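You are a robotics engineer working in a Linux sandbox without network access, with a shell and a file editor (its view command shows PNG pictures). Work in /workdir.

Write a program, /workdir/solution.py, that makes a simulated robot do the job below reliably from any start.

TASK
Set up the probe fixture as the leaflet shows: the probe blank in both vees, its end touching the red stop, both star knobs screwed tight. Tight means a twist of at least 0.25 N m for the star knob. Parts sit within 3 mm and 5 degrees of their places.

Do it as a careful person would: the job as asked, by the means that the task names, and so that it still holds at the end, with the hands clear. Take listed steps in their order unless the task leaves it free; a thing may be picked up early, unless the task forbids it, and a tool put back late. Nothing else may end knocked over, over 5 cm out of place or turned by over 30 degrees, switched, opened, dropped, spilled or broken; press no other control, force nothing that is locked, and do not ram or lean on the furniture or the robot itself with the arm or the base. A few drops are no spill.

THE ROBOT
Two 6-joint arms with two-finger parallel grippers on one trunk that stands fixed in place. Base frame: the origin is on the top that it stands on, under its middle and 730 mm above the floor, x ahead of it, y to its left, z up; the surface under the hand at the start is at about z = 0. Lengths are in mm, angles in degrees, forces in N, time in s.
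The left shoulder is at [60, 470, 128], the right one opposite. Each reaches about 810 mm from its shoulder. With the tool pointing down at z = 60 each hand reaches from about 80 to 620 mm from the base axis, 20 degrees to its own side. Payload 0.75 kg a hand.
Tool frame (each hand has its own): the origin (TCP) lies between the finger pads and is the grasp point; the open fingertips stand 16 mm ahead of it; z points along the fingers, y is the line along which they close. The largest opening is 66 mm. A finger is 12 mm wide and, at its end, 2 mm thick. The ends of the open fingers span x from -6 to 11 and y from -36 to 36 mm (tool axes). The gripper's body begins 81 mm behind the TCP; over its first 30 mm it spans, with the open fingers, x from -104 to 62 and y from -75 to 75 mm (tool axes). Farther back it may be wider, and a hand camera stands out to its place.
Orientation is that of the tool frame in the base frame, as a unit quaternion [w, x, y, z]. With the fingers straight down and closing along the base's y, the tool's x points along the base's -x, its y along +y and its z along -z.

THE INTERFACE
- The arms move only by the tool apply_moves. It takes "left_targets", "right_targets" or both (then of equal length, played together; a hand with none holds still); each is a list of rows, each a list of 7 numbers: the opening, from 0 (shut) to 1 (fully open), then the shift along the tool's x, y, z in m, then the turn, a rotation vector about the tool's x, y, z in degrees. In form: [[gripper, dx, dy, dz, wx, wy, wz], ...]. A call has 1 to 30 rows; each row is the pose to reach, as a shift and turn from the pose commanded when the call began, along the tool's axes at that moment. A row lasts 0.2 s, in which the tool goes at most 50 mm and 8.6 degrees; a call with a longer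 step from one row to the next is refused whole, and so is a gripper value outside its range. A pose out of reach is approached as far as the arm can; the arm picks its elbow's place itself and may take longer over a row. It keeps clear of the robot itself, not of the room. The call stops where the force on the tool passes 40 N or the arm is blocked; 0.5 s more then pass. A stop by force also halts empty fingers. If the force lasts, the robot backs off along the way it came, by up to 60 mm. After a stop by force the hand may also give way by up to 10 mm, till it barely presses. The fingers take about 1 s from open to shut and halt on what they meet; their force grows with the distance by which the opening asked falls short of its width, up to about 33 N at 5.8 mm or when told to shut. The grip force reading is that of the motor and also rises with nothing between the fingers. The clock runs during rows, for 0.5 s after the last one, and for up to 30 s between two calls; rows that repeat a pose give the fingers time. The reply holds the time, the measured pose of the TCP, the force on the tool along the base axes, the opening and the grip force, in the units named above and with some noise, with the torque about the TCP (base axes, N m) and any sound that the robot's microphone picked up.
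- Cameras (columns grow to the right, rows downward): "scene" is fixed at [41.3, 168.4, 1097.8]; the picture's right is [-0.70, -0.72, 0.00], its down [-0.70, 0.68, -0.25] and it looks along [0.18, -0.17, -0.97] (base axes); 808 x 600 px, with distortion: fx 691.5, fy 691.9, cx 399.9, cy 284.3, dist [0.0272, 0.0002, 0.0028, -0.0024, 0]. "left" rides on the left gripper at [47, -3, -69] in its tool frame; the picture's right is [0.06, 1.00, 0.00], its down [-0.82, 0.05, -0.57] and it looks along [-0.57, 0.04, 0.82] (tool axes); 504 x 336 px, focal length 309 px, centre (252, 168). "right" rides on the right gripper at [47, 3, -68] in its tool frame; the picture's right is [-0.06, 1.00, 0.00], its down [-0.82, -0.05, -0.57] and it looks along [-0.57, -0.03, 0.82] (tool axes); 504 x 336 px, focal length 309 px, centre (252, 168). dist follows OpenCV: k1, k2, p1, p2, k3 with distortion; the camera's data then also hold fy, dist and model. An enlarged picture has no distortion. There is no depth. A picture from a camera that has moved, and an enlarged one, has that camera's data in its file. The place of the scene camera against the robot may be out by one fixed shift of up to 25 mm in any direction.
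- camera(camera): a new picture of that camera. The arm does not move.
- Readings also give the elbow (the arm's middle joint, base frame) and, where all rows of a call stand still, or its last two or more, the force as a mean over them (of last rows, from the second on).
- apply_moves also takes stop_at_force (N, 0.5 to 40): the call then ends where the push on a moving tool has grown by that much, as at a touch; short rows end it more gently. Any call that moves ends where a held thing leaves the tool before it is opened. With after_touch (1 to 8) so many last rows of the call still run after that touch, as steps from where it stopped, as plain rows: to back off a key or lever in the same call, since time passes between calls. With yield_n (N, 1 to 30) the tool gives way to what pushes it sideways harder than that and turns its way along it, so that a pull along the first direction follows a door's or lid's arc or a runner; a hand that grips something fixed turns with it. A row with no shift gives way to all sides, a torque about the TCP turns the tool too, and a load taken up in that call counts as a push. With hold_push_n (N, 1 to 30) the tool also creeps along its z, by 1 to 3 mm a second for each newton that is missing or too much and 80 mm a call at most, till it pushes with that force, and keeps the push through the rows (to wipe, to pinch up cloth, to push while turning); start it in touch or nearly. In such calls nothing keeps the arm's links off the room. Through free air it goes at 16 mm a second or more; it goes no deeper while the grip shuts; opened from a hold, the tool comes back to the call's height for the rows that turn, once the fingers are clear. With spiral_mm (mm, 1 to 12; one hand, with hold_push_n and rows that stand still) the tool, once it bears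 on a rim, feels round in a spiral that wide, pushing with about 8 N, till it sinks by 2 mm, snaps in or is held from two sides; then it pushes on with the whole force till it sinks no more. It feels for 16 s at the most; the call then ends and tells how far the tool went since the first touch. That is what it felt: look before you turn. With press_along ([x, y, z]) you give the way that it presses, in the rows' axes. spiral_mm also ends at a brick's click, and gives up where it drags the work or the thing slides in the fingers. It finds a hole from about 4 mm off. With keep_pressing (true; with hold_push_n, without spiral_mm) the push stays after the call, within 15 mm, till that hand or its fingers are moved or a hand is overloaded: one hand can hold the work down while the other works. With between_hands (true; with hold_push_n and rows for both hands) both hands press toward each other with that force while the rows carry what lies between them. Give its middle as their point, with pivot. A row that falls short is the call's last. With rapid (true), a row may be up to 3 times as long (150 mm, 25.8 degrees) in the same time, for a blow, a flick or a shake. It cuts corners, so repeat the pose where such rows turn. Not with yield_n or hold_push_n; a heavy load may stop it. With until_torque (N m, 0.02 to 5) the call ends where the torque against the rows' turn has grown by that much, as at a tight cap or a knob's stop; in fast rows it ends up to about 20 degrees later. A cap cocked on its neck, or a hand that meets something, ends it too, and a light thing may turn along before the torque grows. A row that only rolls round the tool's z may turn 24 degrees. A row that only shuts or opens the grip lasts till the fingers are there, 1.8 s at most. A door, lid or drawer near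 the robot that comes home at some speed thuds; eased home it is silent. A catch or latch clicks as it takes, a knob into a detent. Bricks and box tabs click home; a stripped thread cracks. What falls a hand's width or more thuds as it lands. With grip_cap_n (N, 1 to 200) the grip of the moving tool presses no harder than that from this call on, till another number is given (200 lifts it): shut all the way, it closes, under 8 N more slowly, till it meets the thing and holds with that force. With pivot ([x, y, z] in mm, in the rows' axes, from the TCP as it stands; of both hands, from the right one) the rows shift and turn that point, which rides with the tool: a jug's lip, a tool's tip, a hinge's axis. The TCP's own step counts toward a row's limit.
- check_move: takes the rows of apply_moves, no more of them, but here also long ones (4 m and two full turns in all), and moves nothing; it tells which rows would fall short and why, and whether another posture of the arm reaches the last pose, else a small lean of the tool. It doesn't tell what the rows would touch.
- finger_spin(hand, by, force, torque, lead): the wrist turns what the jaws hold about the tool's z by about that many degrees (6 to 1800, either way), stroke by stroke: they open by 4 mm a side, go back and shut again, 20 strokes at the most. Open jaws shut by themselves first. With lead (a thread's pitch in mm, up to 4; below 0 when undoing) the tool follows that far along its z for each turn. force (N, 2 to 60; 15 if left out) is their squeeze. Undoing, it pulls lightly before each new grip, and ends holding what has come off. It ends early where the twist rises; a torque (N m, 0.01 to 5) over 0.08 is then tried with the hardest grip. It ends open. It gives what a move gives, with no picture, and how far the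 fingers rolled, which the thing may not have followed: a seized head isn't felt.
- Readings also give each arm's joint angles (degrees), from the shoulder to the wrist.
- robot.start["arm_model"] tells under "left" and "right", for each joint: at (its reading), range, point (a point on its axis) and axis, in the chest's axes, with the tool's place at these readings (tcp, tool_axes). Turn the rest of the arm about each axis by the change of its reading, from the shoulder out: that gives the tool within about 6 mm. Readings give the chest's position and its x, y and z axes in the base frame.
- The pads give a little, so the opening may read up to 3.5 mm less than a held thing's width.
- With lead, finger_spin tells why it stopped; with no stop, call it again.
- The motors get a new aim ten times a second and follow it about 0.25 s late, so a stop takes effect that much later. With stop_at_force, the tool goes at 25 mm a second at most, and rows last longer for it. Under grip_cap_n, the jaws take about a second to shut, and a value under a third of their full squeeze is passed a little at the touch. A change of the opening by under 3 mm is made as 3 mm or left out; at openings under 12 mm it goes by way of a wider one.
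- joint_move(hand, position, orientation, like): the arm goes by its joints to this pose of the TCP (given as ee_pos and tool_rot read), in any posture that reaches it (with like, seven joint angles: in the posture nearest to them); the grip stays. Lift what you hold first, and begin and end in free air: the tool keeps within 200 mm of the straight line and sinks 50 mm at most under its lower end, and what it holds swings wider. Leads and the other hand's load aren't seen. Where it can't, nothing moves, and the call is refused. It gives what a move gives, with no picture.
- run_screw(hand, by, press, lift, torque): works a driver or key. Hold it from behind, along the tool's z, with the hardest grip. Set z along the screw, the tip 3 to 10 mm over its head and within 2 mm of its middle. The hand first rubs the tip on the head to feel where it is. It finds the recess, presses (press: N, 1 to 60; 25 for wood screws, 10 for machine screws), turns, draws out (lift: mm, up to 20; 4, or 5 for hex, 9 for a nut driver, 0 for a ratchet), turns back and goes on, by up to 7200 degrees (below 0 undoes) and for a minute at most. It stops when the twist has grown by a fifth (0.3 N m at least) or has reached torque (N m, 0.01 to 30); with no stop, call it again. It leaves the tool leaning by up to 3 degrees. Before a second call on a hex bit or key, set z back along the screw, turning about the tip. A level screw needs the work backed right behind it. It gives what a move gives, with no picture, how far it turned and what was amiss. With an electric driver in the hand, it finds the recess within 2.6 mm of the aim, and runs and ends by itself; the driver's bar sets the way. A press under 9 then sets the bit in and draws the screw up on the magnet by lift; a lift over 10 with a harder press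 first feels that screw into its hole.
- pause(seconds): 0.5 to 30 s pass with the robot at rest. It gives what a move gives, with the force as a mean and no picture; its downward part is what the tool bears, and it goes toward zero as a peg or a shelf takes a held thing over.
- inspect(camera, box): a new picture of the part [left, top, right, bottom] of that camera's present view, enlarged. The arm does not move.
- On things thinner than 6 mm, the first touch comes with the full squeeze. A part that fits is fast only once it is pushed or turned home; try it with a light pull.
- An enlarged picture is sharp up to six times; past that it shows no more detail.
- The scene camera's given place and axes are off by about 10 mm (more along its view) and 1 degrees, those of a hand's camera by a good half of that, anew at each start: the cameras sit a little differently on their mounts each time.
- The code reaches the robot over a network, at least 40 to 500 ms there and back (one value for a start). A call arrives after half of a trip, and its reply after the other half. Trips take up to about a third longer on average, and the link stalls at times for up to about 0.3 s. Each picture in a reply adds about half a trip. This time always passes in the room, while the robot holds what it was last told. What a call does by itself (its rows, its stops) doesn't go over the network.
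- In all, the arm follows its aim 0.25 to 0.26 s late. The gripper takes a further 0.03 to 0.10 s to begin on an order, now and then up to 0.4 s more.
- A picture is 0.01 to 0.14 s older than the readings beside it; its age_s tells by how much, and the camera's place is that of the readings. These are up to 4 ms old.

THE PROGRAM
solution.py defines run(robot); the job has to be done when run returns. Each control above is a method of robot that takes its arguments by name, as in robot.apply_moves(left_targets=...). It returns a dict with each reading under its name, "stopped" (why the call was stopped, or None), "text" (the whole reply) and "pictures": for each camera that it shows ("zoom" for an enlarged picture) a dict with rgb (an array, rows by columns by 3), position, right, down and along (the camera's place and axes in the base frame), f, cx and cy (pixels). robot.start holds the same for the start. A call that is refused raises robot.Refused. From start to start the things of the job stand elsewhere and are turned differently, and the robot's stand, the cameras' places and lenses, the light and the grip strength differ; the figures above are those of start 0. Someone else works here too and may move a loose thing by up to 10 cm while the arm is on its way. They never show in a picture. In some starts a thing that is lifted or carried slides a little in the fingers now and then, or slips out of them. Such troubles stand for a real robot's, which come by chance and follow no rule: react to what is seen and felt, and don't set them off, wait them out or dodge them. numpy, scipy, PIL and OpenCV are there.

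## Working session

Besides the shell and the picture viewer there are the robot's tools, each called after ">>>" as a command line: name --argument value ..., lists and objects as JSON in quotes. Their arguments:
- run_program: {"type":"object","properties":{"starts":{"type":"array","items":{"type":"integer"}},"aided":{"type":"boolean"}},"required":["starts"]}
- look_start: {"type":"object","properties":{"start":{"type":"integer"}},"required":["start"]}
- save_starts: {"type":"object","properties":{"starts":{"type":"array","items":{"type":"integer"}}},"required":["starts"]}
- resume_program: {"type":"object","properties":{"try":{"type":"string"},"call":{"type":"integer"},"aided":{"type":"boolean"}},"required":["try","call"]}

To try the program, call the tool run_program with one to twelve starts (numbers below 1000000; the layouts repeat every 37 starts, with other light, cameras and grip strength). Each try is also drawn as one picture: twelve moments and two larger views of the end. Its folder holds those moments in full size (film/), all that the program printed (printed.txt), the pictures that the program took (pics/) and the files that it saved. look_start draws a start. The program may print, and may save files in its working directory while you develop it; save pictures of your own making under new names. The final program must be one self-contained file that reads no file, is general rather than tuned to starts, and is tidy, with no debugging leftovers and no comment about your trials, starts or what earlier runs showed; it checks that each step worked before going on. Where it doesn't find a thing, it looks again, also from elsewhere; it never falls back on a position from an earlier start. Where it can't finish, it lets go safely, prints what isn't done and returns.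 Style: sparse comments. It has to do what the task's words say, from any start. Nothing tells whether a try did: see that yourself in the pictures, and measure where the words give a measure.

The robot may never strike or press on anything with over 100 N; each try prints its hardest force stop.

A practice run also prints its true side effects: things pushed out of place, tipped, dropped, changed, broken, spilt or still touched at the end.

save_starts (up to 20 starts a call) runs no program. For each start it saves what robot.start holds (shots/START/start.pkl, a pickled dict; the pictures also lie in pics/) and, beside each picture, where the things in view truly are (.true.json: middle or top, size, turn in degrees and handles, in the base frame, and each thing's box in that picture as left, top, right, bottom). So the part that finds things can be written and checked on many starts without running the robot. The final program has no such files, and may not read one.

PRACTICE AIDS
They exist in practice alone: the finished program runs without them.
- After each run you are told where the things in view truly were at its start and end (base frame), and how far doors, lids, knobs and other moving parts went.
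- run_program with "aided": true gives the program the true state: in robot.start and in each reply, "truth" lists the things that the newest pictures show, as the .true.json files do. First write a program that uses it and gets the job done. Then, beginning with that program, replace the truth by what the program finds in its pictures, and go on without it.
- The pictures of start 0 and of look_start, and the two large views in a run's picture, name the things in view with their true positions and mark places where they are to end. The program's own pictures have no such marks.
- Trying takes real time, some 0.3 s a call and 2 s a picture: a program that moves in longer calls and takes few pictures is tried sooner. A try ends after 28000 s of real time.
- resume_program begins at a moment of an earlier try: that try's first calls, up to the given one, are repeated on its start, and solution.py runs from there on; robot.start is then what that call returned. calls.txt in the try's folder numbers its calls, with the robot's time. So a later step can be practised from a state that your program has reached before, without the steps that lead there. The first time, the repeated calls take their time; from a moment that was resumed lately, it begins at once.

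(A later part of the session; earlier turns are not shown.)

>>> run_program --starts '[58,66,72,55,62,63,54,69,37,38,41,46]' --aided true

```text
start 58: the program ran to its end; ended at 1411 s after 842 calls; force stops 0; side effects: none; picture: runs/021_start58/film.png
truly, at the start (base frame, mm): tooling plate middle [333.0, 41.0, 37.0], turned -176.0 degrees; dowel pin middle [318.0, 399.0, 24.0], turned -89.0 degrees; dowel pin middle [257.0, 426.0, 24.0], turned -24.0 degrees; dowel pin middle [317.0, 310.0, 24.0], turned 59.0 degrees; dowel pin middle [328.0, 199.0, 24.0], turned 155.0 degrees; dowelled vee block middle [359.0, 244.0, 20.0], turned -84.0 degrees; heel post middle [410.0, -263.0, 31.0], turned -141.0 degrees; strap clamp middle [315.0, -195.0, 15.0], turned -104.0 degrees; thick washer middle [285.0, -361.0, 19.0], turned -88.0 degrees; dowelled vee block middle [497.0, 379.0, 20.0], turned -58.0 degrees; heel post middle [477.0, -355.0, 31.0], turned -132.0 degrees; strap clamp middle [271.0, -277.0, 15.0], turned 125.0 degrees; thick washer middle [287.0, -401.0, 19.0], turned -88.0 degrees; end stop middle [452.0, -425.0, 22.0], turned -153.0 degrees; height setter middle [568.0, -309.0, 12.0], turned 90.0 degrees; probe blank middle [448.0, 310.0, 31.0], turned -91.0 degrees
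truly, at the end (base frame, mm): tooling plate middle [333.0, 41.0, 37.0], turned -176.0 degrees; dowel pin middle [380.0, 86.0, 23.0], turned -48.0 degrees; dowel pin middle [280.0, 80.0, 23.0], turned 35.0 degrees; dowelled vee block middle [282.0, 62.0, 33.0], turned -176.0 degrees; heel post middle [386.0, -3.0, 32.0], turned -105.0 degrees; strap clamp middle [383.0, 32.0, 51.0], turned -176.0 degrees; thick washer middle [285.0, 21.0, 58.0], turned -18.0 degrees; dowelled vee block middle [381.0, 69.0, 33.0], turned -176.0 degrees; heel post middle [287.0, -10.0, 32.0], turned -80.0 degrees; strap clamp middle [283.0, 25.0, 51.0], turned -174.0 degrees; end stop middle [221.0, 58.0, 32.0], turned -85.0 degrees; height setter middle [440.0, 19.0, 27.0], turned -91.0 degrees; probe blank middle [331.0, 66.0, 43.0], turned 4.0 degrees; star knob middle [284.0, 21.0, 73.0], turned 167.0 degrees; star knob middle [384.0, 28.0, 73.0], turned -1.0 degrees; black plug middle [255.0, 479.0, 7.0], turned 90.0 degrees
The probe fixture is set up.
t 1411 cpu 203 MB 287 ['639 the star knob cannot be put down as it is held']

start 66: the program ran to its end; ended at 1409 s after 848 calls; force stops 0; side effects: none; picture: runs/021_start66/film.png
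truly, at the start (base frame, mm): tooling plate middle [339.0, 84.0, 37.0], turned -39.0 degrees; dowel pin middle [226.0, 457.0, 15.0], turned 163.0 degrees; dowel pin middle [323.0, 488.0, 24.0], turned -156.0 degrees; dowel pin middle [341.0, 358.0, 24.0], turned -151.0 degrees; dowel pin middle [315.0, 345.0, 24.0], turned 13.0 degrees; dowelled vee block middle [502.0, 361.0, 18.0], turned -129.0 degrees; heel post middle [413.0, -231.0, 31.0], turned 177.0 degrees; strap clamp middle [287.0, -105.0, 6.0], turned 97.0 degrees; thick washer middle [284.0, -322.0, 19.0], turned -95.0 degrees; dowelled vee block middle [376.0, 467.0, 20.0], turned -148.0 degrees; heel post middle [382.0, -193.0, 31.0], turned -129.0 degrees; strap clamp middle [266.0, -211.0, 15.0], turned -1.0 degrees; thick washer middle [280.0, -362.0, 19.0], turned -95.0 degrees; end stop middle [490.0, -162.0, 31.0], turned 10.0 degrees; height setter middle [392.0, -266.0, 26.0], turned -155.0 degrees; probe blank middle [445.0, 365.0, 31.0], turned -90.0 degrees
truly, at the end (base frame, mm): tooling plate middle [339.0, 84.0, 37.0], turned -39.0 degrees; dowel pin middle [274.0, 83.0, 23.0], turned 155.0 degrees; dowelled vee block middle [362.0, 34.0, 33.0], turned 141.0 degrees; heel post middle [331.0, 153.0, 32.0], turned 16.0 degrees; strap clamp middle [309.0, 125.0, 51.0], turned -38.0 degrees; thick washer middle [388.0, 66.0, 58.0], turned -130.0 degrees; dowelled vee block middle [285.0, 97.0, 33.0], turned 141.0 degrees; heel post middle [408.0, 90.0, 32.0], turned -99.0 degrees; strap clamp middle [386.0, 63.0, 51.0], turned -39.0 degrees; thick washer middle [311.0, 129.0, 58.0], turned 70.0 degrees; end stop middle [409.0, -5.0, 32.0], turned 39.0 degrees; height setter middle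 [277.0, 174.0, 27.0], turned 105.0 degrees; probe blank middle [324.0, 65.0, 43.0], turned -39.0 degrees; star knob middle [311.0, 129.0, 73.0], turned -132.0 degrees; star knob middle [388.0, 66.0, 73.0], turned 4.0 degrees; vee block board middle [365.0, 365.0, 17.0], turned -90.0 degrees
The probe fixture is set up.
t 1409 cpu 191 MB 283 ['748 the star knob cannot be put down as it is held']

start 72: the program ran to its end; ended at 1420 s after 853 calls; force stops 0; side effects: none; picture: runs/021_start72/film.png
truly, at the start (base frame, mm): tooling plate middle [374.0, -63.0, 37.0], turned 35.0 degrees; dowel pin middle [321.0, 349.0, 24.0], turned 165.0 degrees; dowel pin middle [227.0, 358.0, 15.0], turned 116.0 degrees; dowel pin middle [308.0, 226.0, 24.0], turned -86.0 degrees; dowel pin middle [328.0, 199.0, 24.0], turned 124.0 degrees; dowelled vee block middle [420.0, 273.0, 20.0], turned 10.0 degrees; heel post middle [430.0, -267.0, 31.0], turned 113.0 degrees; strap clamp middle [270.0, -278.0, 15.0], turned -79.0 degrees; thick washer middle [287.0, -415.0, 19.0], turned -90.0 degrees; dowelled vee block middle [361.0, 254.0, 20.0], turned -171.0 degrees; heel post middle [416.0, -312.0, 31.0], turned -71.0 degrees; strap clamp middle [336.0, -320.0, 15.0], turned -90.0 degrees; thick washer middle [287.0, -455.0, 19.0], turned -90.0 degrees; end stop middle [371.0, -239.0, 31.0], turned 124.0 degrees; height setter middle [488.0, -439.0, 26.0], turned 99.0 degrees; probe blank middle [456.0, 261.0, 31.0], turned -86.0 degrees
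truly, at the end (base frame, mm): tooling plate middle [374.0, -63.0, 37.0], turned 35.0 degrees; dowelled vee block middle [347.0, -112.0, 33.0], turned 35.0 degrees; heel post middle [388.0, 5.0, 32.0], turned -168.0 degrees; strap clamp middle [326.0, -81.0, 51.0], turned 35.0 degrees; thick washer middle [323.0, -78.0, 58.0], turned -47.0 degrees; dowelled vee block middle [429.0, -55.0, 33.0], turned -145.0 degrees; strap clamp middle [408.0, -23.0, 51.0], turned 35.0 degrees; thick washer middle [406.0, -20.0, 58.0], turned -156.0 degrees; end stop middle [479.0, -20.0, 32.0], turned 126.0 degrees; probe blank middle [389.0, -83.0, 43.0], turned -145.0 degrees; star knob middle [323.0, -78.0, 73.0], turned 77.0 degrees; star knob middle [405.0, -20.0, 73.0], turned -33.0 degrees; black hose middle [361.0, 447.0, 4.0]; black plug middle [255.0, 429.0, 7.0], turned 90.0 degrees; black plug middle [255.0, 465.0, 7.0], turned 90.0 degrees; red plug middle [255.0, 486.0, 7.0], turned 90.0 degrees
The probe fixture is set up.
t 1420 cpu 196 MB 286 ['819 the fingers did not close round the star knob']

start 55: the program ran to its end; ended at 1403 s after 880 calls; force stops 0; side effects: none; picture: runs/021_start55/film.png
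truly, at the start (base frame, mm): tooling plate middle [320.0, -17.0, 37.0], turned 60.0 degrees; dowel pin middle [219.0, 418.0, 24.0], turned 127.0 degrees; dowel pin middle [245.0, 328.0, 24.0], turned -91.0 degrees; dowel pin middle [263.0, 195.0, 24.0], turned 147.0 degrees; dowel pin middle [267.0, 220.0, 24.0], turned -147.0 degrees; dowelled vee block middle [302.0, 373.0, 20.0], turned 79.0 degrees; heel post middle [420.0, -191.0, 31.0], turned -6.0 degrees; strap clamp middle [272.0, -201.0, 15.0], turned 81.0 degrees; thick washer middle [244.0, -374.0, 19.0], turned -89.0 degrees; dowelled vee block middle [440.0, 290.0, 20.0], turned -49.0 degrees; heel post middle [373.0, -213.0, 31.0], turned -10.0 degrees; strap clamp middle [222.0, -263.0, 15.0], turned 84.0 degrees; thick washer middle [245.0, -414.0, 19.0], turned -89.0 degrees; end stop middle [438.0, -254.0, 31.0], turned -36.0 degrees; height setter middle [400.0, -430.0, 26.0], turned 102.0 degrees; probe blank middle [395.0, 301.0, 31.0], turned -91.0 degrees
truly, at the end (base frame, mm): tooling plate middle [320.0, -17.0, 37.0], turned 59.0 degrees; dowel pin middle [382.0, 5.0, 23.0], turned 153.0 degrees; dowelled vee block middle [316.0, -73.0, 33.0], turned -120.0 degrees; heel post middle [253.0, -36.0, 32.0], turned 107.0 degrees; strap clamp middle [335.0, 33.0, 51.0], turned 59.0 degrees; dowelled vee block middle [367.0, 14.0, 33.0], turned -120.0 degrees; heel post middle [304.0, 51.0, 32.0], turned -51.0 degrees; strap clamp middle [284.0, -53.0, 51.0], turned 60.0 degrees; end stop middle [397.0, 65.0, 32.0], turned -5.0 degrees; height setter middle [241.0, -92.0, 27.0], turned 152.0 degrees; probe blank middle [342.0, -29.0, 43.0], turned -120.0 degrees; star knob middle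 [280.0, -51.0, 73.0], turned -108.0 degrees; star knob middle [331.0, 35.0, 73.0], turned -9.0 degrees; black hose middle [311.0, 497.0, 4.0]; black plug middle [206.0, 479.0, 7.0], turned 90.0 degrees; clamp board middle [322.0, -313.0, 12.0], turned -90.0 degrees
The probe fixture is set up.
t 1403 cpu 204 MB 285 ['632 the right arm was stopped: stopped in row 4 (right hand): th']

start 62: the program ran to its end; ended at 1712 s after 880 calls; force stops 0; side effects: none; picture: runs/021_start62/film.png
truly, at the start (base frame, mm): tooling plate middle [313.0, 61.0, 37.0], turned -63.0 degrees; dowel pin middle [218.0, 420.0, 24.0], turned -140.0 degrees; dowel pin middle [218.0, 395.0, 24.0], turned 98.0 degrees; dowel pin middle [289.0, 252.0, 24.0], turned 10.0 degrees; dowel pin middle [268.0, 271.0, 24.0], turned -105.0 degrees; dowelled vee block middle [447.0, 317.0, 20.0], turned -31.0 degrees; heel post middle [380.0, -176.0, 31.0], turned -169.0 degrees; strap clamp middle [291.0, -155.0, 15.0], turned -90.0 degrees; thick washer middle [243.0, -305.0, 19.0], turned -90.0 degrees; dowelled vee block middle [338.0, 358.0, 20.0], turned -155.0 degrees; heel post middle [297.0, -290.0, 31.0], turned -40.0 degrees; strap clamp middle [272.0, -200.0, 15.0], turned 81.0 degrees; thick washer middle [243.0, -345.0, 19.0], turned -90.0 degrees; end stop middle [368.0, -228.0, 31.0], turned 119.0 degrees; height setter middle [345.0, -283.0, 26.0], turned 91.0 degrees; probe blank middle [404.0, 354.0, 31.0], turned -93.0 degrees
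truly, at the end (base frame, mm): tooling plate middle [313.0, 61.0, 37.0], turned -63.0 degrees; dowel pin middle [298.0, -3.0, 23.0], turned 84.0 degrees; dowelled vee block middle [268.0, 94.0, 33.0], turned -63.0 degrees; heel post middle [378.0, 38.0, 32.0], turned -176.0 degrees; strap clamp middle [302.0, 112.0, 51.0], turned -64.0 degrees; thick washer middle [350.0, 24.0, 58.0], turned 169.0 degrees; dowelled vee block middle [313.0, 5.0, 33.0], turned -63.0 degrees; heel post middle [333.0, 127.0, 32.0], turned 139.0 degrees; strap clamp middle [347.0, 22.0, 51.0], turned -62.0 degrees; thick washer middle [306.0, 113.0, 58.0], turned 41.0 degrees; end stop middle [340.0, -48.0, 32.0], turned 129.0 degrees; height setter middle [293.0, 168.0, 27.0], turned 116.0 degrees; probe blank middle [290.0, 49.0, 43.0], turned -63.0 degrees; star knob middle [306.0, 113.0, 73.0], turned -121.0 degrees; star knob middle [351.0, 24.0, 73.0], turned 144.0 degrees; vee block board middle [324.0, 358.0, 17.0], turned -93.0 degrees
The probe fixture is set up.
t 1711 cpu 195 MB 288 ['692 the star knob cannot be put down as it is held']

start 63: the program ran to its end; ended at 1372 s after 827 calls; force stops 0; side effects: none; picture: runs/021_start63/film.png
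truly, at the start (base frame, mm): tooling plate middle [334.0, 36.0, 37.0], turned 159.0 degrees; dowel pin middle [164.0, 380.0, 15.0], turned 24.0 degrees; dowel pin middle [338.0, 408.0, 24.0], turned 110.0 degrees; dowel pin middle [300.0, 180.0, 15.0], turned 135.0 degrees; dowel pin middle [328.0, 265.0, 24.0], turned -49.0 degrees; dowelled vee block middle [486.0, 331.0, 20.0], turned -150.0 degrees; heel post middle [477.0, -200.0, 31.0], turned 173.0 degrees; strap clamp middle [311.0, -208.0, 15.0], turned 110.0 degrees; thick washer middle [286.0, -365.0, 19.0], turned -91.0 degrees; dowelled vee block middle [480.0, 235.0, 20.0], turned 17.0 degrees; heel post middle [500.0, -425.0, 22.0], turned -177.0 degrees; strap clamp middle [337.0, -271.0, 15.0], turned -91.0 degrees; thick washer middle [284.0, -405.0, 19.0], turned -91.0 degrees; end stop middle [321.0, -319.0, 31.0], turned -68.0 degrees; height setter middle [406.0, -212.0, 26.0], turned -22.0 degrees; probe blank middle [445.0, 315.0, 31.0], turned -90.0 degrees
truly, at the end (base frame, mm): tooling plate middle [334.0, 36.0, 37.0], turned 159.0 degrees; dowel pin middle [303.0, 93.0, 23.0], turned 118.0 degrees; dowelled vee block middle [390.0, 41.0, 33.0], turned -21.0 degrees; heel post middle [363.0, -27.0, 32.0], turned 130.0 degrees; strap clamp middle [282.0, 42.0, 51.0], turned 159.0 degrees; thick washer middle [281.0, 38.0, 58.0], turned -47.0 degrees; dowelled vee block middle [296.0, 78.0, 33.0], turned -21.0 degrees; heel post middle [270.0, 10.0, 32.0], turned -112.0 degrees; strap clamp middle [376.0, 6.0, 51.0], turned 158.0 degrees; thick washer middle [374.0, 2.0, 58.0], turned -112.0 degrees; end stop middle [240.0, 100.0, 32.0], turned -10.0 degrees; height setter middle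 [421.0, -30.0, 27.0], turned 45.0 degrees; probe blank middle [343.0, 60.0, 43.0], turned -21.0 degrees; star knob middle [281.0, 39.0, 73.0], turned -159.0 degrees; star knob middle [374.0, 2.0, 73.0], turned -111.0 degrees; black plug middle [255.0, 479.0, 7.0], turned 90.0 degrees
The probe fixture is set up.
t 1372 cpu 179 MB 286 ['253 the left arm was stopped: stopped in row 8 (left hand): the ']

start 54: the program ran to its end; ended at 1548 s after 903 calls; force stops 0; side effects: none; picture: runs/021_start54/film.png
truly, at the start (base frame, mm): tooling plate middle [275.0, 104.0, 37.0], turned 12.0 degrees; dowel pin middle [301.0, 484.0, 24.0], turned -173.0 degrees; dowel pin middle [256.0, 414.0, 24.0], turned -28.0 degrees; dowel pin middle [321.0, 241.0, 24.0], turned 87.0 degrees; dowel pin middle [334.0, 357.0, 24.0], turned 64.0 degrees; dowelled vee block middle [377.0, 435.0, 20.0], turned 25.0 degrees; heel post middle [330.0, -346.0, 31.0], turned 6.0 degrees; strap clamp middle [293.0, -201.0, 15.0], turned -107.0 degrees; thick washer middle [287.0, -315.0, 19.0], turned -90.0 degrees; dowelled vee block middle [413.0, 320.0, 20.0], turned 179.0 degrees; heel post middle [450.0, -151.0, 31.0], turned -95.0 degrees; strap clamp middle [291.0, -110.0, 10.0], turned 104.0 degrees; thick washer middle [287.0, -355.0, 19.0], turned -90.0 degrees; end stop middle [487.0, -340.0, 31.0], turned 66.0 degrees; height setter middle [417.0, -190.0, 26.0], turned 109.0 degrees; probe blank middle [445.0, 365.0, 31.0], turned -90.0 degrees
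truly, at the end (base frame, mm): tooling plate middle [275.0, 104.0, 37.0], turned 12.0 degrees; dowel pin middle [333.0, 74.0, 23.0], turned 79.0 degrees; dowelled vee block middle [329.0, 90.0, 33.0], turned 13.0 degrees; heel post middle [314.0, 161.0, 32.0], turned -37.0 degrees; strap clamp middle [224.0, 106.0, 51.0], turned 12.0 degrees; thick washer middle [223.0, 110.0, 58.0], turned -103.0 degrees; dowelled vee block middle [232.0, 69.0, 33.0], turned 13.0 degrees; heel post middle [216.0, 140.0, 32.0], turned -40.0 degrees; strap clamp middle [321.0, 127.0, 51.0], turned 12.0 degrees; thick washer middle [321.0, 131.0, 58.0], turned 177.0 degrees; end stop middle [388.0, 103.0, 32.0], turned 135.0 degrees; height setter middle [166.0, 111.0, 27.0], turned 161.0 degrees; probe blank middle [281.0, 80.0, 43.0], turned 13.0 degrees; star knob middle [223.0, 110.0, 73.0], turned 95.0 degrees; star knob middle [320.0, 131.0, 73.0], turned -41.0 degrees; vee block board middle [365.0, 365.0, 17.0], turned -90.0 degrees
The probe fixture is set up.
t 1548 cpu 211 MB 286 ['632 the washer cannot be put down as it is held']

start 69: the program ran to its end; ended at 1435 s after 829 calls; force stops 0; side effects: none; picture: runs/021_start69/film.png
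truly, at the start (base frame, mm): tooling plate middle [249.0, -27.0, 37.0], turned 124.0 degrees; dowel pin middle [246.0, 370.0, 24.0], turned -10.0 degrees; dowel pin middle [84.0, 364.0, 15.0], turned -94.0 degrees; dowel pin middle [245.0, 240.0, 24.0], turned -90.0 degrees; dowel pin middle [287.0, 198.0, 24.0], turned -132.0 degrees; dowelled vee block middle [443.0, 344.0, 20.0], turned 59.0 degrees; heel post middle [321.0, -227.0, 22.0], turned 166.0 degrees; strap clamp middle [287.0, -273.0, 15.0], turned -89.0 degrees; thick washer middle [240.0, -423.0, 19.0], turned -89.0 degrees; dowelled vee block middle [304.0, 379.0, 20.0], turned -118.0 degrees; heel post middle [373.0, -442.0, 31.0], turned -73.0 degrees; strap clamp middle [212.0, -334.0, 15.0], turned 125.0 degrees; thick washer middle [241.0, -463.0, 19.0], turned -89.0 degrees; end stop middle [425.0, -460.0, 31.0], turned 107.0 degrees; height setter middle [496.0, -248.0, 17.0], turned 112.0 degrees; probe blank middle [395.0, 265.0, 31.0], turned -90.0 degrees
truly, at the end (base frame, mm): tooling plate middle [249.0, -27.0, 37.0], turned 124.0 degrees; dowel pin middle [256.0, 38.0, 23.0], turned -43.0 degrees; dowelled vee block middle [242.0, 29.0, 33.0], turned -56.0 degrees; heel post middle [181.0, -12.0, 32.0], turned 159.0 degrees; strap clamp middle [210.0, 8.0, 51.0], turned 124.0 degrees; dowelled vee block middle [298.0, -55.0, 33.0], turned -56.0 degrees; heel post middle [237.0, -95.0, 32.0], turned -32.0 degrees; strap clamp middle [266.0, -76.0, 51.0], turned 124.0 degrees; thick washer middle [207.0, 5.0, 58.0], turned -45.0 degrees; end stop middle [208.0, 78.0, 32.0], turned 114.0 degrees; height setter middle [283.0, -131.0, 27.0], turned -162.0 degrees; probe blank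 middle [269.0, -12.0, 43.0], turned -56.0 degrees; star knob middle [207.0, 5.0, 73.0], turned 160.0 degrees; star knob middle [263.0, -78.0, 73.0], turned -121.0 degrees; black hose middle [311.0, 447.0, 4.0]; clamp board middle [317.0, -362.0, 12.0], turned -89.0 degrees
The probe fixture is set up.
t 1435 cpu 219 MB 288 []

start 37: the program ran to its end; ended at 2041 s after 959 calls; force stops 0; side effects: none; picture: runs/021_start37/film.png
truly, at the start (base frame, mm): tooling plate middle [250.0, 57.0, 37.0], turned 36.0 degrees; dowel pin middle [224.0, 452.0, 24.0], turned -59.0 degrees; dowelled vee block middle [445.0, 436.0, 20.0], turned 65.0 degrees; heel post middle [374.0, -287.0, 31.0], turned -155.0 degrees; strap clamp middle [272.0, -157.0, 15.0], turned 71.0 degrees; thick washer middle [237.0, -315.0, 19.0], turned -90.0 degrees; heel post middle [246.0, -265.0, 31.0], turned 19.0 degrees; strap clamp middle [261.0, -221.0, 15.0], turned 104.0 degrees; thick washer middle [237.0, -355.0, 19.0], turned -90.0 degrees; end stop middle [499.0, -368.0, 10.0], turned 88.0 degrees; height setter middle [346.0, -215.0, 26.0], turned -67.0 degrees; probe blank middle [401.0, 363.0, 31.0], turned -90.0 degrees; star knob middle [411.0, -145.0, 22.0], turned 125.0 degrees; star knob middle [354.0, -344.0, 22.0], turned 28.0 degrees; clamp board middle [315.0, -255.0, 12.0], turned -90.0 degrees; probe fixture leaflet middle [574.0, 45.0, 133.0], turned -92.0 degrees
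truly, at the end (base frame, mm): tooling plate middle [250.0, 57.0, 37.0], turned 36.0 degrees; dowel pin middle [315.0, 53.0, 23.0], turned -142.0 degrees; dowelled vee block middle [305.0, 67.0, 33.0], turned 36.0 degrees; heel post middle [262.0, 125.0, 32.0], turned 14.0 degrees; strap clamp middle [202.0, 38.0, 51.0], turned 36.0 degrees; thick washer middle [280.0, 101.0, 58.0], turned 171.0 degrees; dowelled vee block middle [224.0, 7.0, 33.0], turned -144.0 degrees; heel post middle [181.0, 66.0, 32.0], turned 76.0 degrees; strap clamp middle [282.0, 97.0, 51.0], turned 36.0 degrees; thick washer middle [200.0, 41.0, 58.0], turned 8.0 degrees; end stop middle [354.0, 102.0, 32.0], turned -41.0 degrees; probe blank middle [266.0, 38.0, 43.0], turned -144.0 degrees; star knob middle [200.0, 41.0, 73.0], turned 67.0 degrees; star knob middle [280.0, 100.0, 73.0], turned 21.0 degrees; vee block board middle [321.0, 363.0, 17.0], turned -90.0 degrees; black hose middle [311.0, 547.0, 4.0]
The probe fixture is set up.
t 2040 cpu 242 MB 282 ['353 the height setter left the fingers']

start 38: the program ran to its end; ended at 1712 s after 969 calls; force stops 0; side effects: none; picture: runs/021_start38/film.png
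truly, at the start (base frame, mm): tooling plate middle [400.0, 77.0, 37.0], turned -108.0 degrees; dowel pin middle [264.0, 432.0, 24.0], turned 167.0 degrees; dowel pin middle [240.0, 454.0, 24.0], turned 68.0 degrees; dowelled vee block middle [505.0, 416.0, 18.0], turned 112.0 degrees; heel post middle [429.0, -338.0, 31.0], turned -162.0 degrees; strap clamp middle [336.0, -165.0, 15.0], turned -90.0 degrees; thick washer middle [287.0, -315.0, 19.0], turned -90.0 degrees; dowelled vee block middle [506.0, 300.0, 18.0], turned 67.0 degrees; heel post middle [501.0, -388.0, 22.0], turned -128.0 degrees; strap clamp middle [255.0, -179.0, 15.0], turned -165.0 degrees; thick washer middle [287.0, -355.0, 19.0], turned -90.0 degrees; end stop middle [480.0, -249.0, 31.0], turned 16.0 degrees; height setter middle [384.0, -245.0, 26.0], turned -107.0 degrees; probe blank middle [445.0, 365.0, 31.0], turned -90.0 degrees; star knob middle [332.0, -431.0, 13.0], turned 180.0 degrees; star knob middle [444.0, -401.0, 13.0], turned -38.0 degrees
truly, at the end (base frame, mm): tooling plate middle [400.0, 77.0, 37.0], turned -108.0 degrees; dowel pin middle [345.0, 42.0, 23.0], turned 118.0 degrees; dowelled vee block middle [361.0, 37.0, 33.0], turned 72.0 degrees; heel post middle [461.0, 110.0, 32.0], turned 153.0 degrees; strap clamp middle [428.0, 120.0, 51.0], turned -108.0 degrees; thick washer middle [401.0, 24.0, 58.0], turned -3.0 degrees; dowelled vee block middle [392.0, 132.0, 33.0], turned 72.0 degrees; heel post middle [431.0, 15.0, 32.0], turned 143.0 degrees; strap clamp middle [397.0, 25.0, 51.0], turned -108.0 degrees; thick washer middle [431.0, 119.0, 58.0], turned 13.0 degrees; end stop middle [343.0, -20.0, 32.0], turned 103.0 degrees; probe blank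 middle [376.0, 84.0, 43.0], turned -108.0 degrees; star knob middle [401.0, 24.0, 73.0], turned -44.0 degrees; star knob middle [431.0, 119.0, 73.0], turned 1.0 degrees; vee block board middle [365.0, 365.0, 17.0], turned -90.0 degrees; black plug middle [256.0, 529.0, 7.0], turned 90.0 degrees
The probe fixture is set up.
t 1712 cpu 228 MB 283 ['706 the washer cannot be put down as it is held']

start 41: the program ran to its end; ended at 1739 s after 852 calls; force stops 0; side effects: none; picture: runs/021_start41/film.png
truly, at the start (base frame, mm): tooling plate middle [234.0, 55.0, 37.0], turned 135.0 degrees; dowel pin middle [241.0, 464.0, 24.0], turned -29.0 degrees; dowel pin middle [196.0, 476.0, 24.0], turned -35.0 degrees; dowel pin middle [262.0, 307.0, 24.0], turned 154.0 degrees; dowel pin middle [283.0, 358.0, 24.0], turned -92.0 degrees; dowelled vee block middle [448.0, 404.0, 18.0], turned -58.0 degrees; heel post middle [373.0, -331.0, 31.0], turned 17.0 degrees; strap clamp middle [214.0, -177.0, 15.0], turned -112.0 degrees; thick washer middle [232.0, -335.0, 19.0], turned -83.0 degrees; dowelled vee block middle [429.0, 290.0, 20.0], turned -45.0 degrees; heel post middle [370.0, -382.0, 31.0], turned -137.0 degrees; strap clamp middle [270.0, -235.0, 15.0], turned -83.0 degrees; thick washer middle [237.0, -375.0, 19.0], turned -83.0 degrees; end stop middle [384.0, -106.0, 22.0], turned 175.0 degrees; height setter middle [431.0, -297.0, 26.0], turned -111.0 degrees; probe blank middle [390.0, 358.0, 31.0], turned -92.0 degrees
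truly, at the end (base frame, mm): tooling plate middle [234.0, 55.0, 37.0], turned 135.0 degrees; dowel pin middle [229.0, 120.0, 23.0], turned -100.0 degrees; dowel pin middle [299.0, 49.0, 23.0], turned -124.0 degrees; dowelled vee block middle [217.0, 108.0, 33.0], turned 135.0 degrees; heel post middle [164.0, 57.0, 32.0], turned 48.0 degrees; strap clamp middle [190.0, 81.0, 51.0], turned 134.0 degrees; thick washer middle [257.0, 8.0, 58.0], turned -72.0 degrees; dowelled vee block middle [287.0, 38.0, 33.0], turned -45.0 degrees; heel post middle [235.0, -14.0, 32.0], turned -86.0 degrees; strap clamp middle [260.0, 11.0, 51.0], turned 134.0 degrees; end stop middle [175.0, 151.0, 32.0], turned 82.0 degrees; height setter middle [286.0, -41.0, 27.0], turned -84.0 degrees; probe blank middle [252.0, 73.0, 43.0], turned -45.0 degrees; star knob middle [187.0, 79.0, 73.0], turned -13.0 degrees; star knob middle [257.0, 8.0, 73.0], turned 18.0 degrees; vee block board middle [309.0, 361.0, 17.0], turned -92.0 degrees
The probe fixture is set up.
t 1738 cpu 206 MB 284 ['160 the left arm was stopped: stopped in row 10 (left hand): the']

start 46: the program ran to its end; ended at 1677 s after 905 calls; force stops 0; side effects: none; picture: runs/021_start46/film.png
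truly, at the start (base frame, mm): tooling plate middle [265.0, 120.0, 37.0], turned 165.0 degrees; dowel pin middle [197.0, 485.0, 24.0], turned -36.0 degrees; dowel pin middle [260.0, 388.0, 24.0], turned 21.0 degrees; dowel pin middle [251.0, 361.0, 24.0], turned -21.0 degrees; dowel pin middle [259.0, 326.0, 24.0], turned 36.0 degrees; dowelled vee block middle [320.0, 477.0, 20.0], turned -158.0 degrees; heel post middle [351.0, -190.0, 31.0], turned 11.0 degrees; strap clamp middle [206.0, -137.0, 15.0], turned -131.0 degrees; thick washer middle [235.0, -320.0, 19.0], turned -89.0 degrees; dowelled vee block middle [425.0, 331.0, 20.0], turned -89.0 degrees; heel post middle [408.0, -124.0, 14.0], turned 141.0 degrees; strap clamp middle [281.0, -224.0, 15.0], turned -89.0 degrees; thick washer middle [236.0, -360.0, 19.0], turned -89.0 degrees; end stop middle [282.0, -305.0, 31.0], turned 83.0 degrees; height setter middle [358.0, -340.0, 26.0], turned -63.0 degrees; probe blank middle [382.0, 379.0, 31.0], turned -89.0 degrees
truly, at the end (base frame, mm): tooling plate middle [265.0, 120.0, 37.0], turned 165.0 degrees; dowel pin middle [227.0, 173.0, 23.0], turned -68.0 degrees; dowelled vee block middle [320.0, 132.0, 33.0], turned 165.0 degrees; heel post middle [301.0, 61.0, 32.0], turned 29.0 degrees; strap clamp middle [310.0, 95.0, 51.0], turned 165.0 degrees; thick washer middle [212.0, 117.0, 58.0], turned 59.0 degrees; dowelled vee block middle [223.0, 157.0, 33.0], turned -15.0 degrees; heel post middle [204.0, 86.0, 32.0], turned -157.0 degrees; strap clamp middle [213.0, 121.0, 51.0], turned 165.0 degrees; thick washer middle [309.0, 91.0, 58.0], turned -140.0 degrees; end stop middle [165.0, 172.0, 32.0], turned 66.0 degrees; height setter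 middle [359.0, 64.0, 27.0], turned -20.0 degrees; probe blank middle [271.0, 145.0, 43.0], turned -15.0 degrees; star knob middle [309.0, 91.0, 73.0], turned -123.0 degrees; star knob middle [212.0, 116.0, 73.0], turned -172.0 degrees; vee block board middle [302.0, 377.0, 17.0], turned -89.0 degrees
The probe fixture is set up.
t 1676 cpu 261 MB 303 []
```

```bash
cd /workdir && ls runs | tail -15 && for s in 58 66 62 54 38; do echo "== $s"; grep -n -E "MISHAP" runs/021_start$s/log.txt | head; done
```

```text
020_start32
020_start33
020_start8
021_start37
021_start38
021_start41
021_start46
021_start54
021_start55
021_start58
021_start62
021_start63
021_start66
021_start69
021_start72
== 58
290:639|1012 MISHAP the star knob cannot be put down as it is held
== 66
340:748|1215 MISHAP the star knob cannot be put down as it is held
== 62
320:692|1286 MISHAP the star knob cannot be put down as it is held
== 54
284:632|1036 MISHAP the washer cannot be put down as it is held
== 38
305:706|1193 MISHAP the washer cannot be put down as it is held
```

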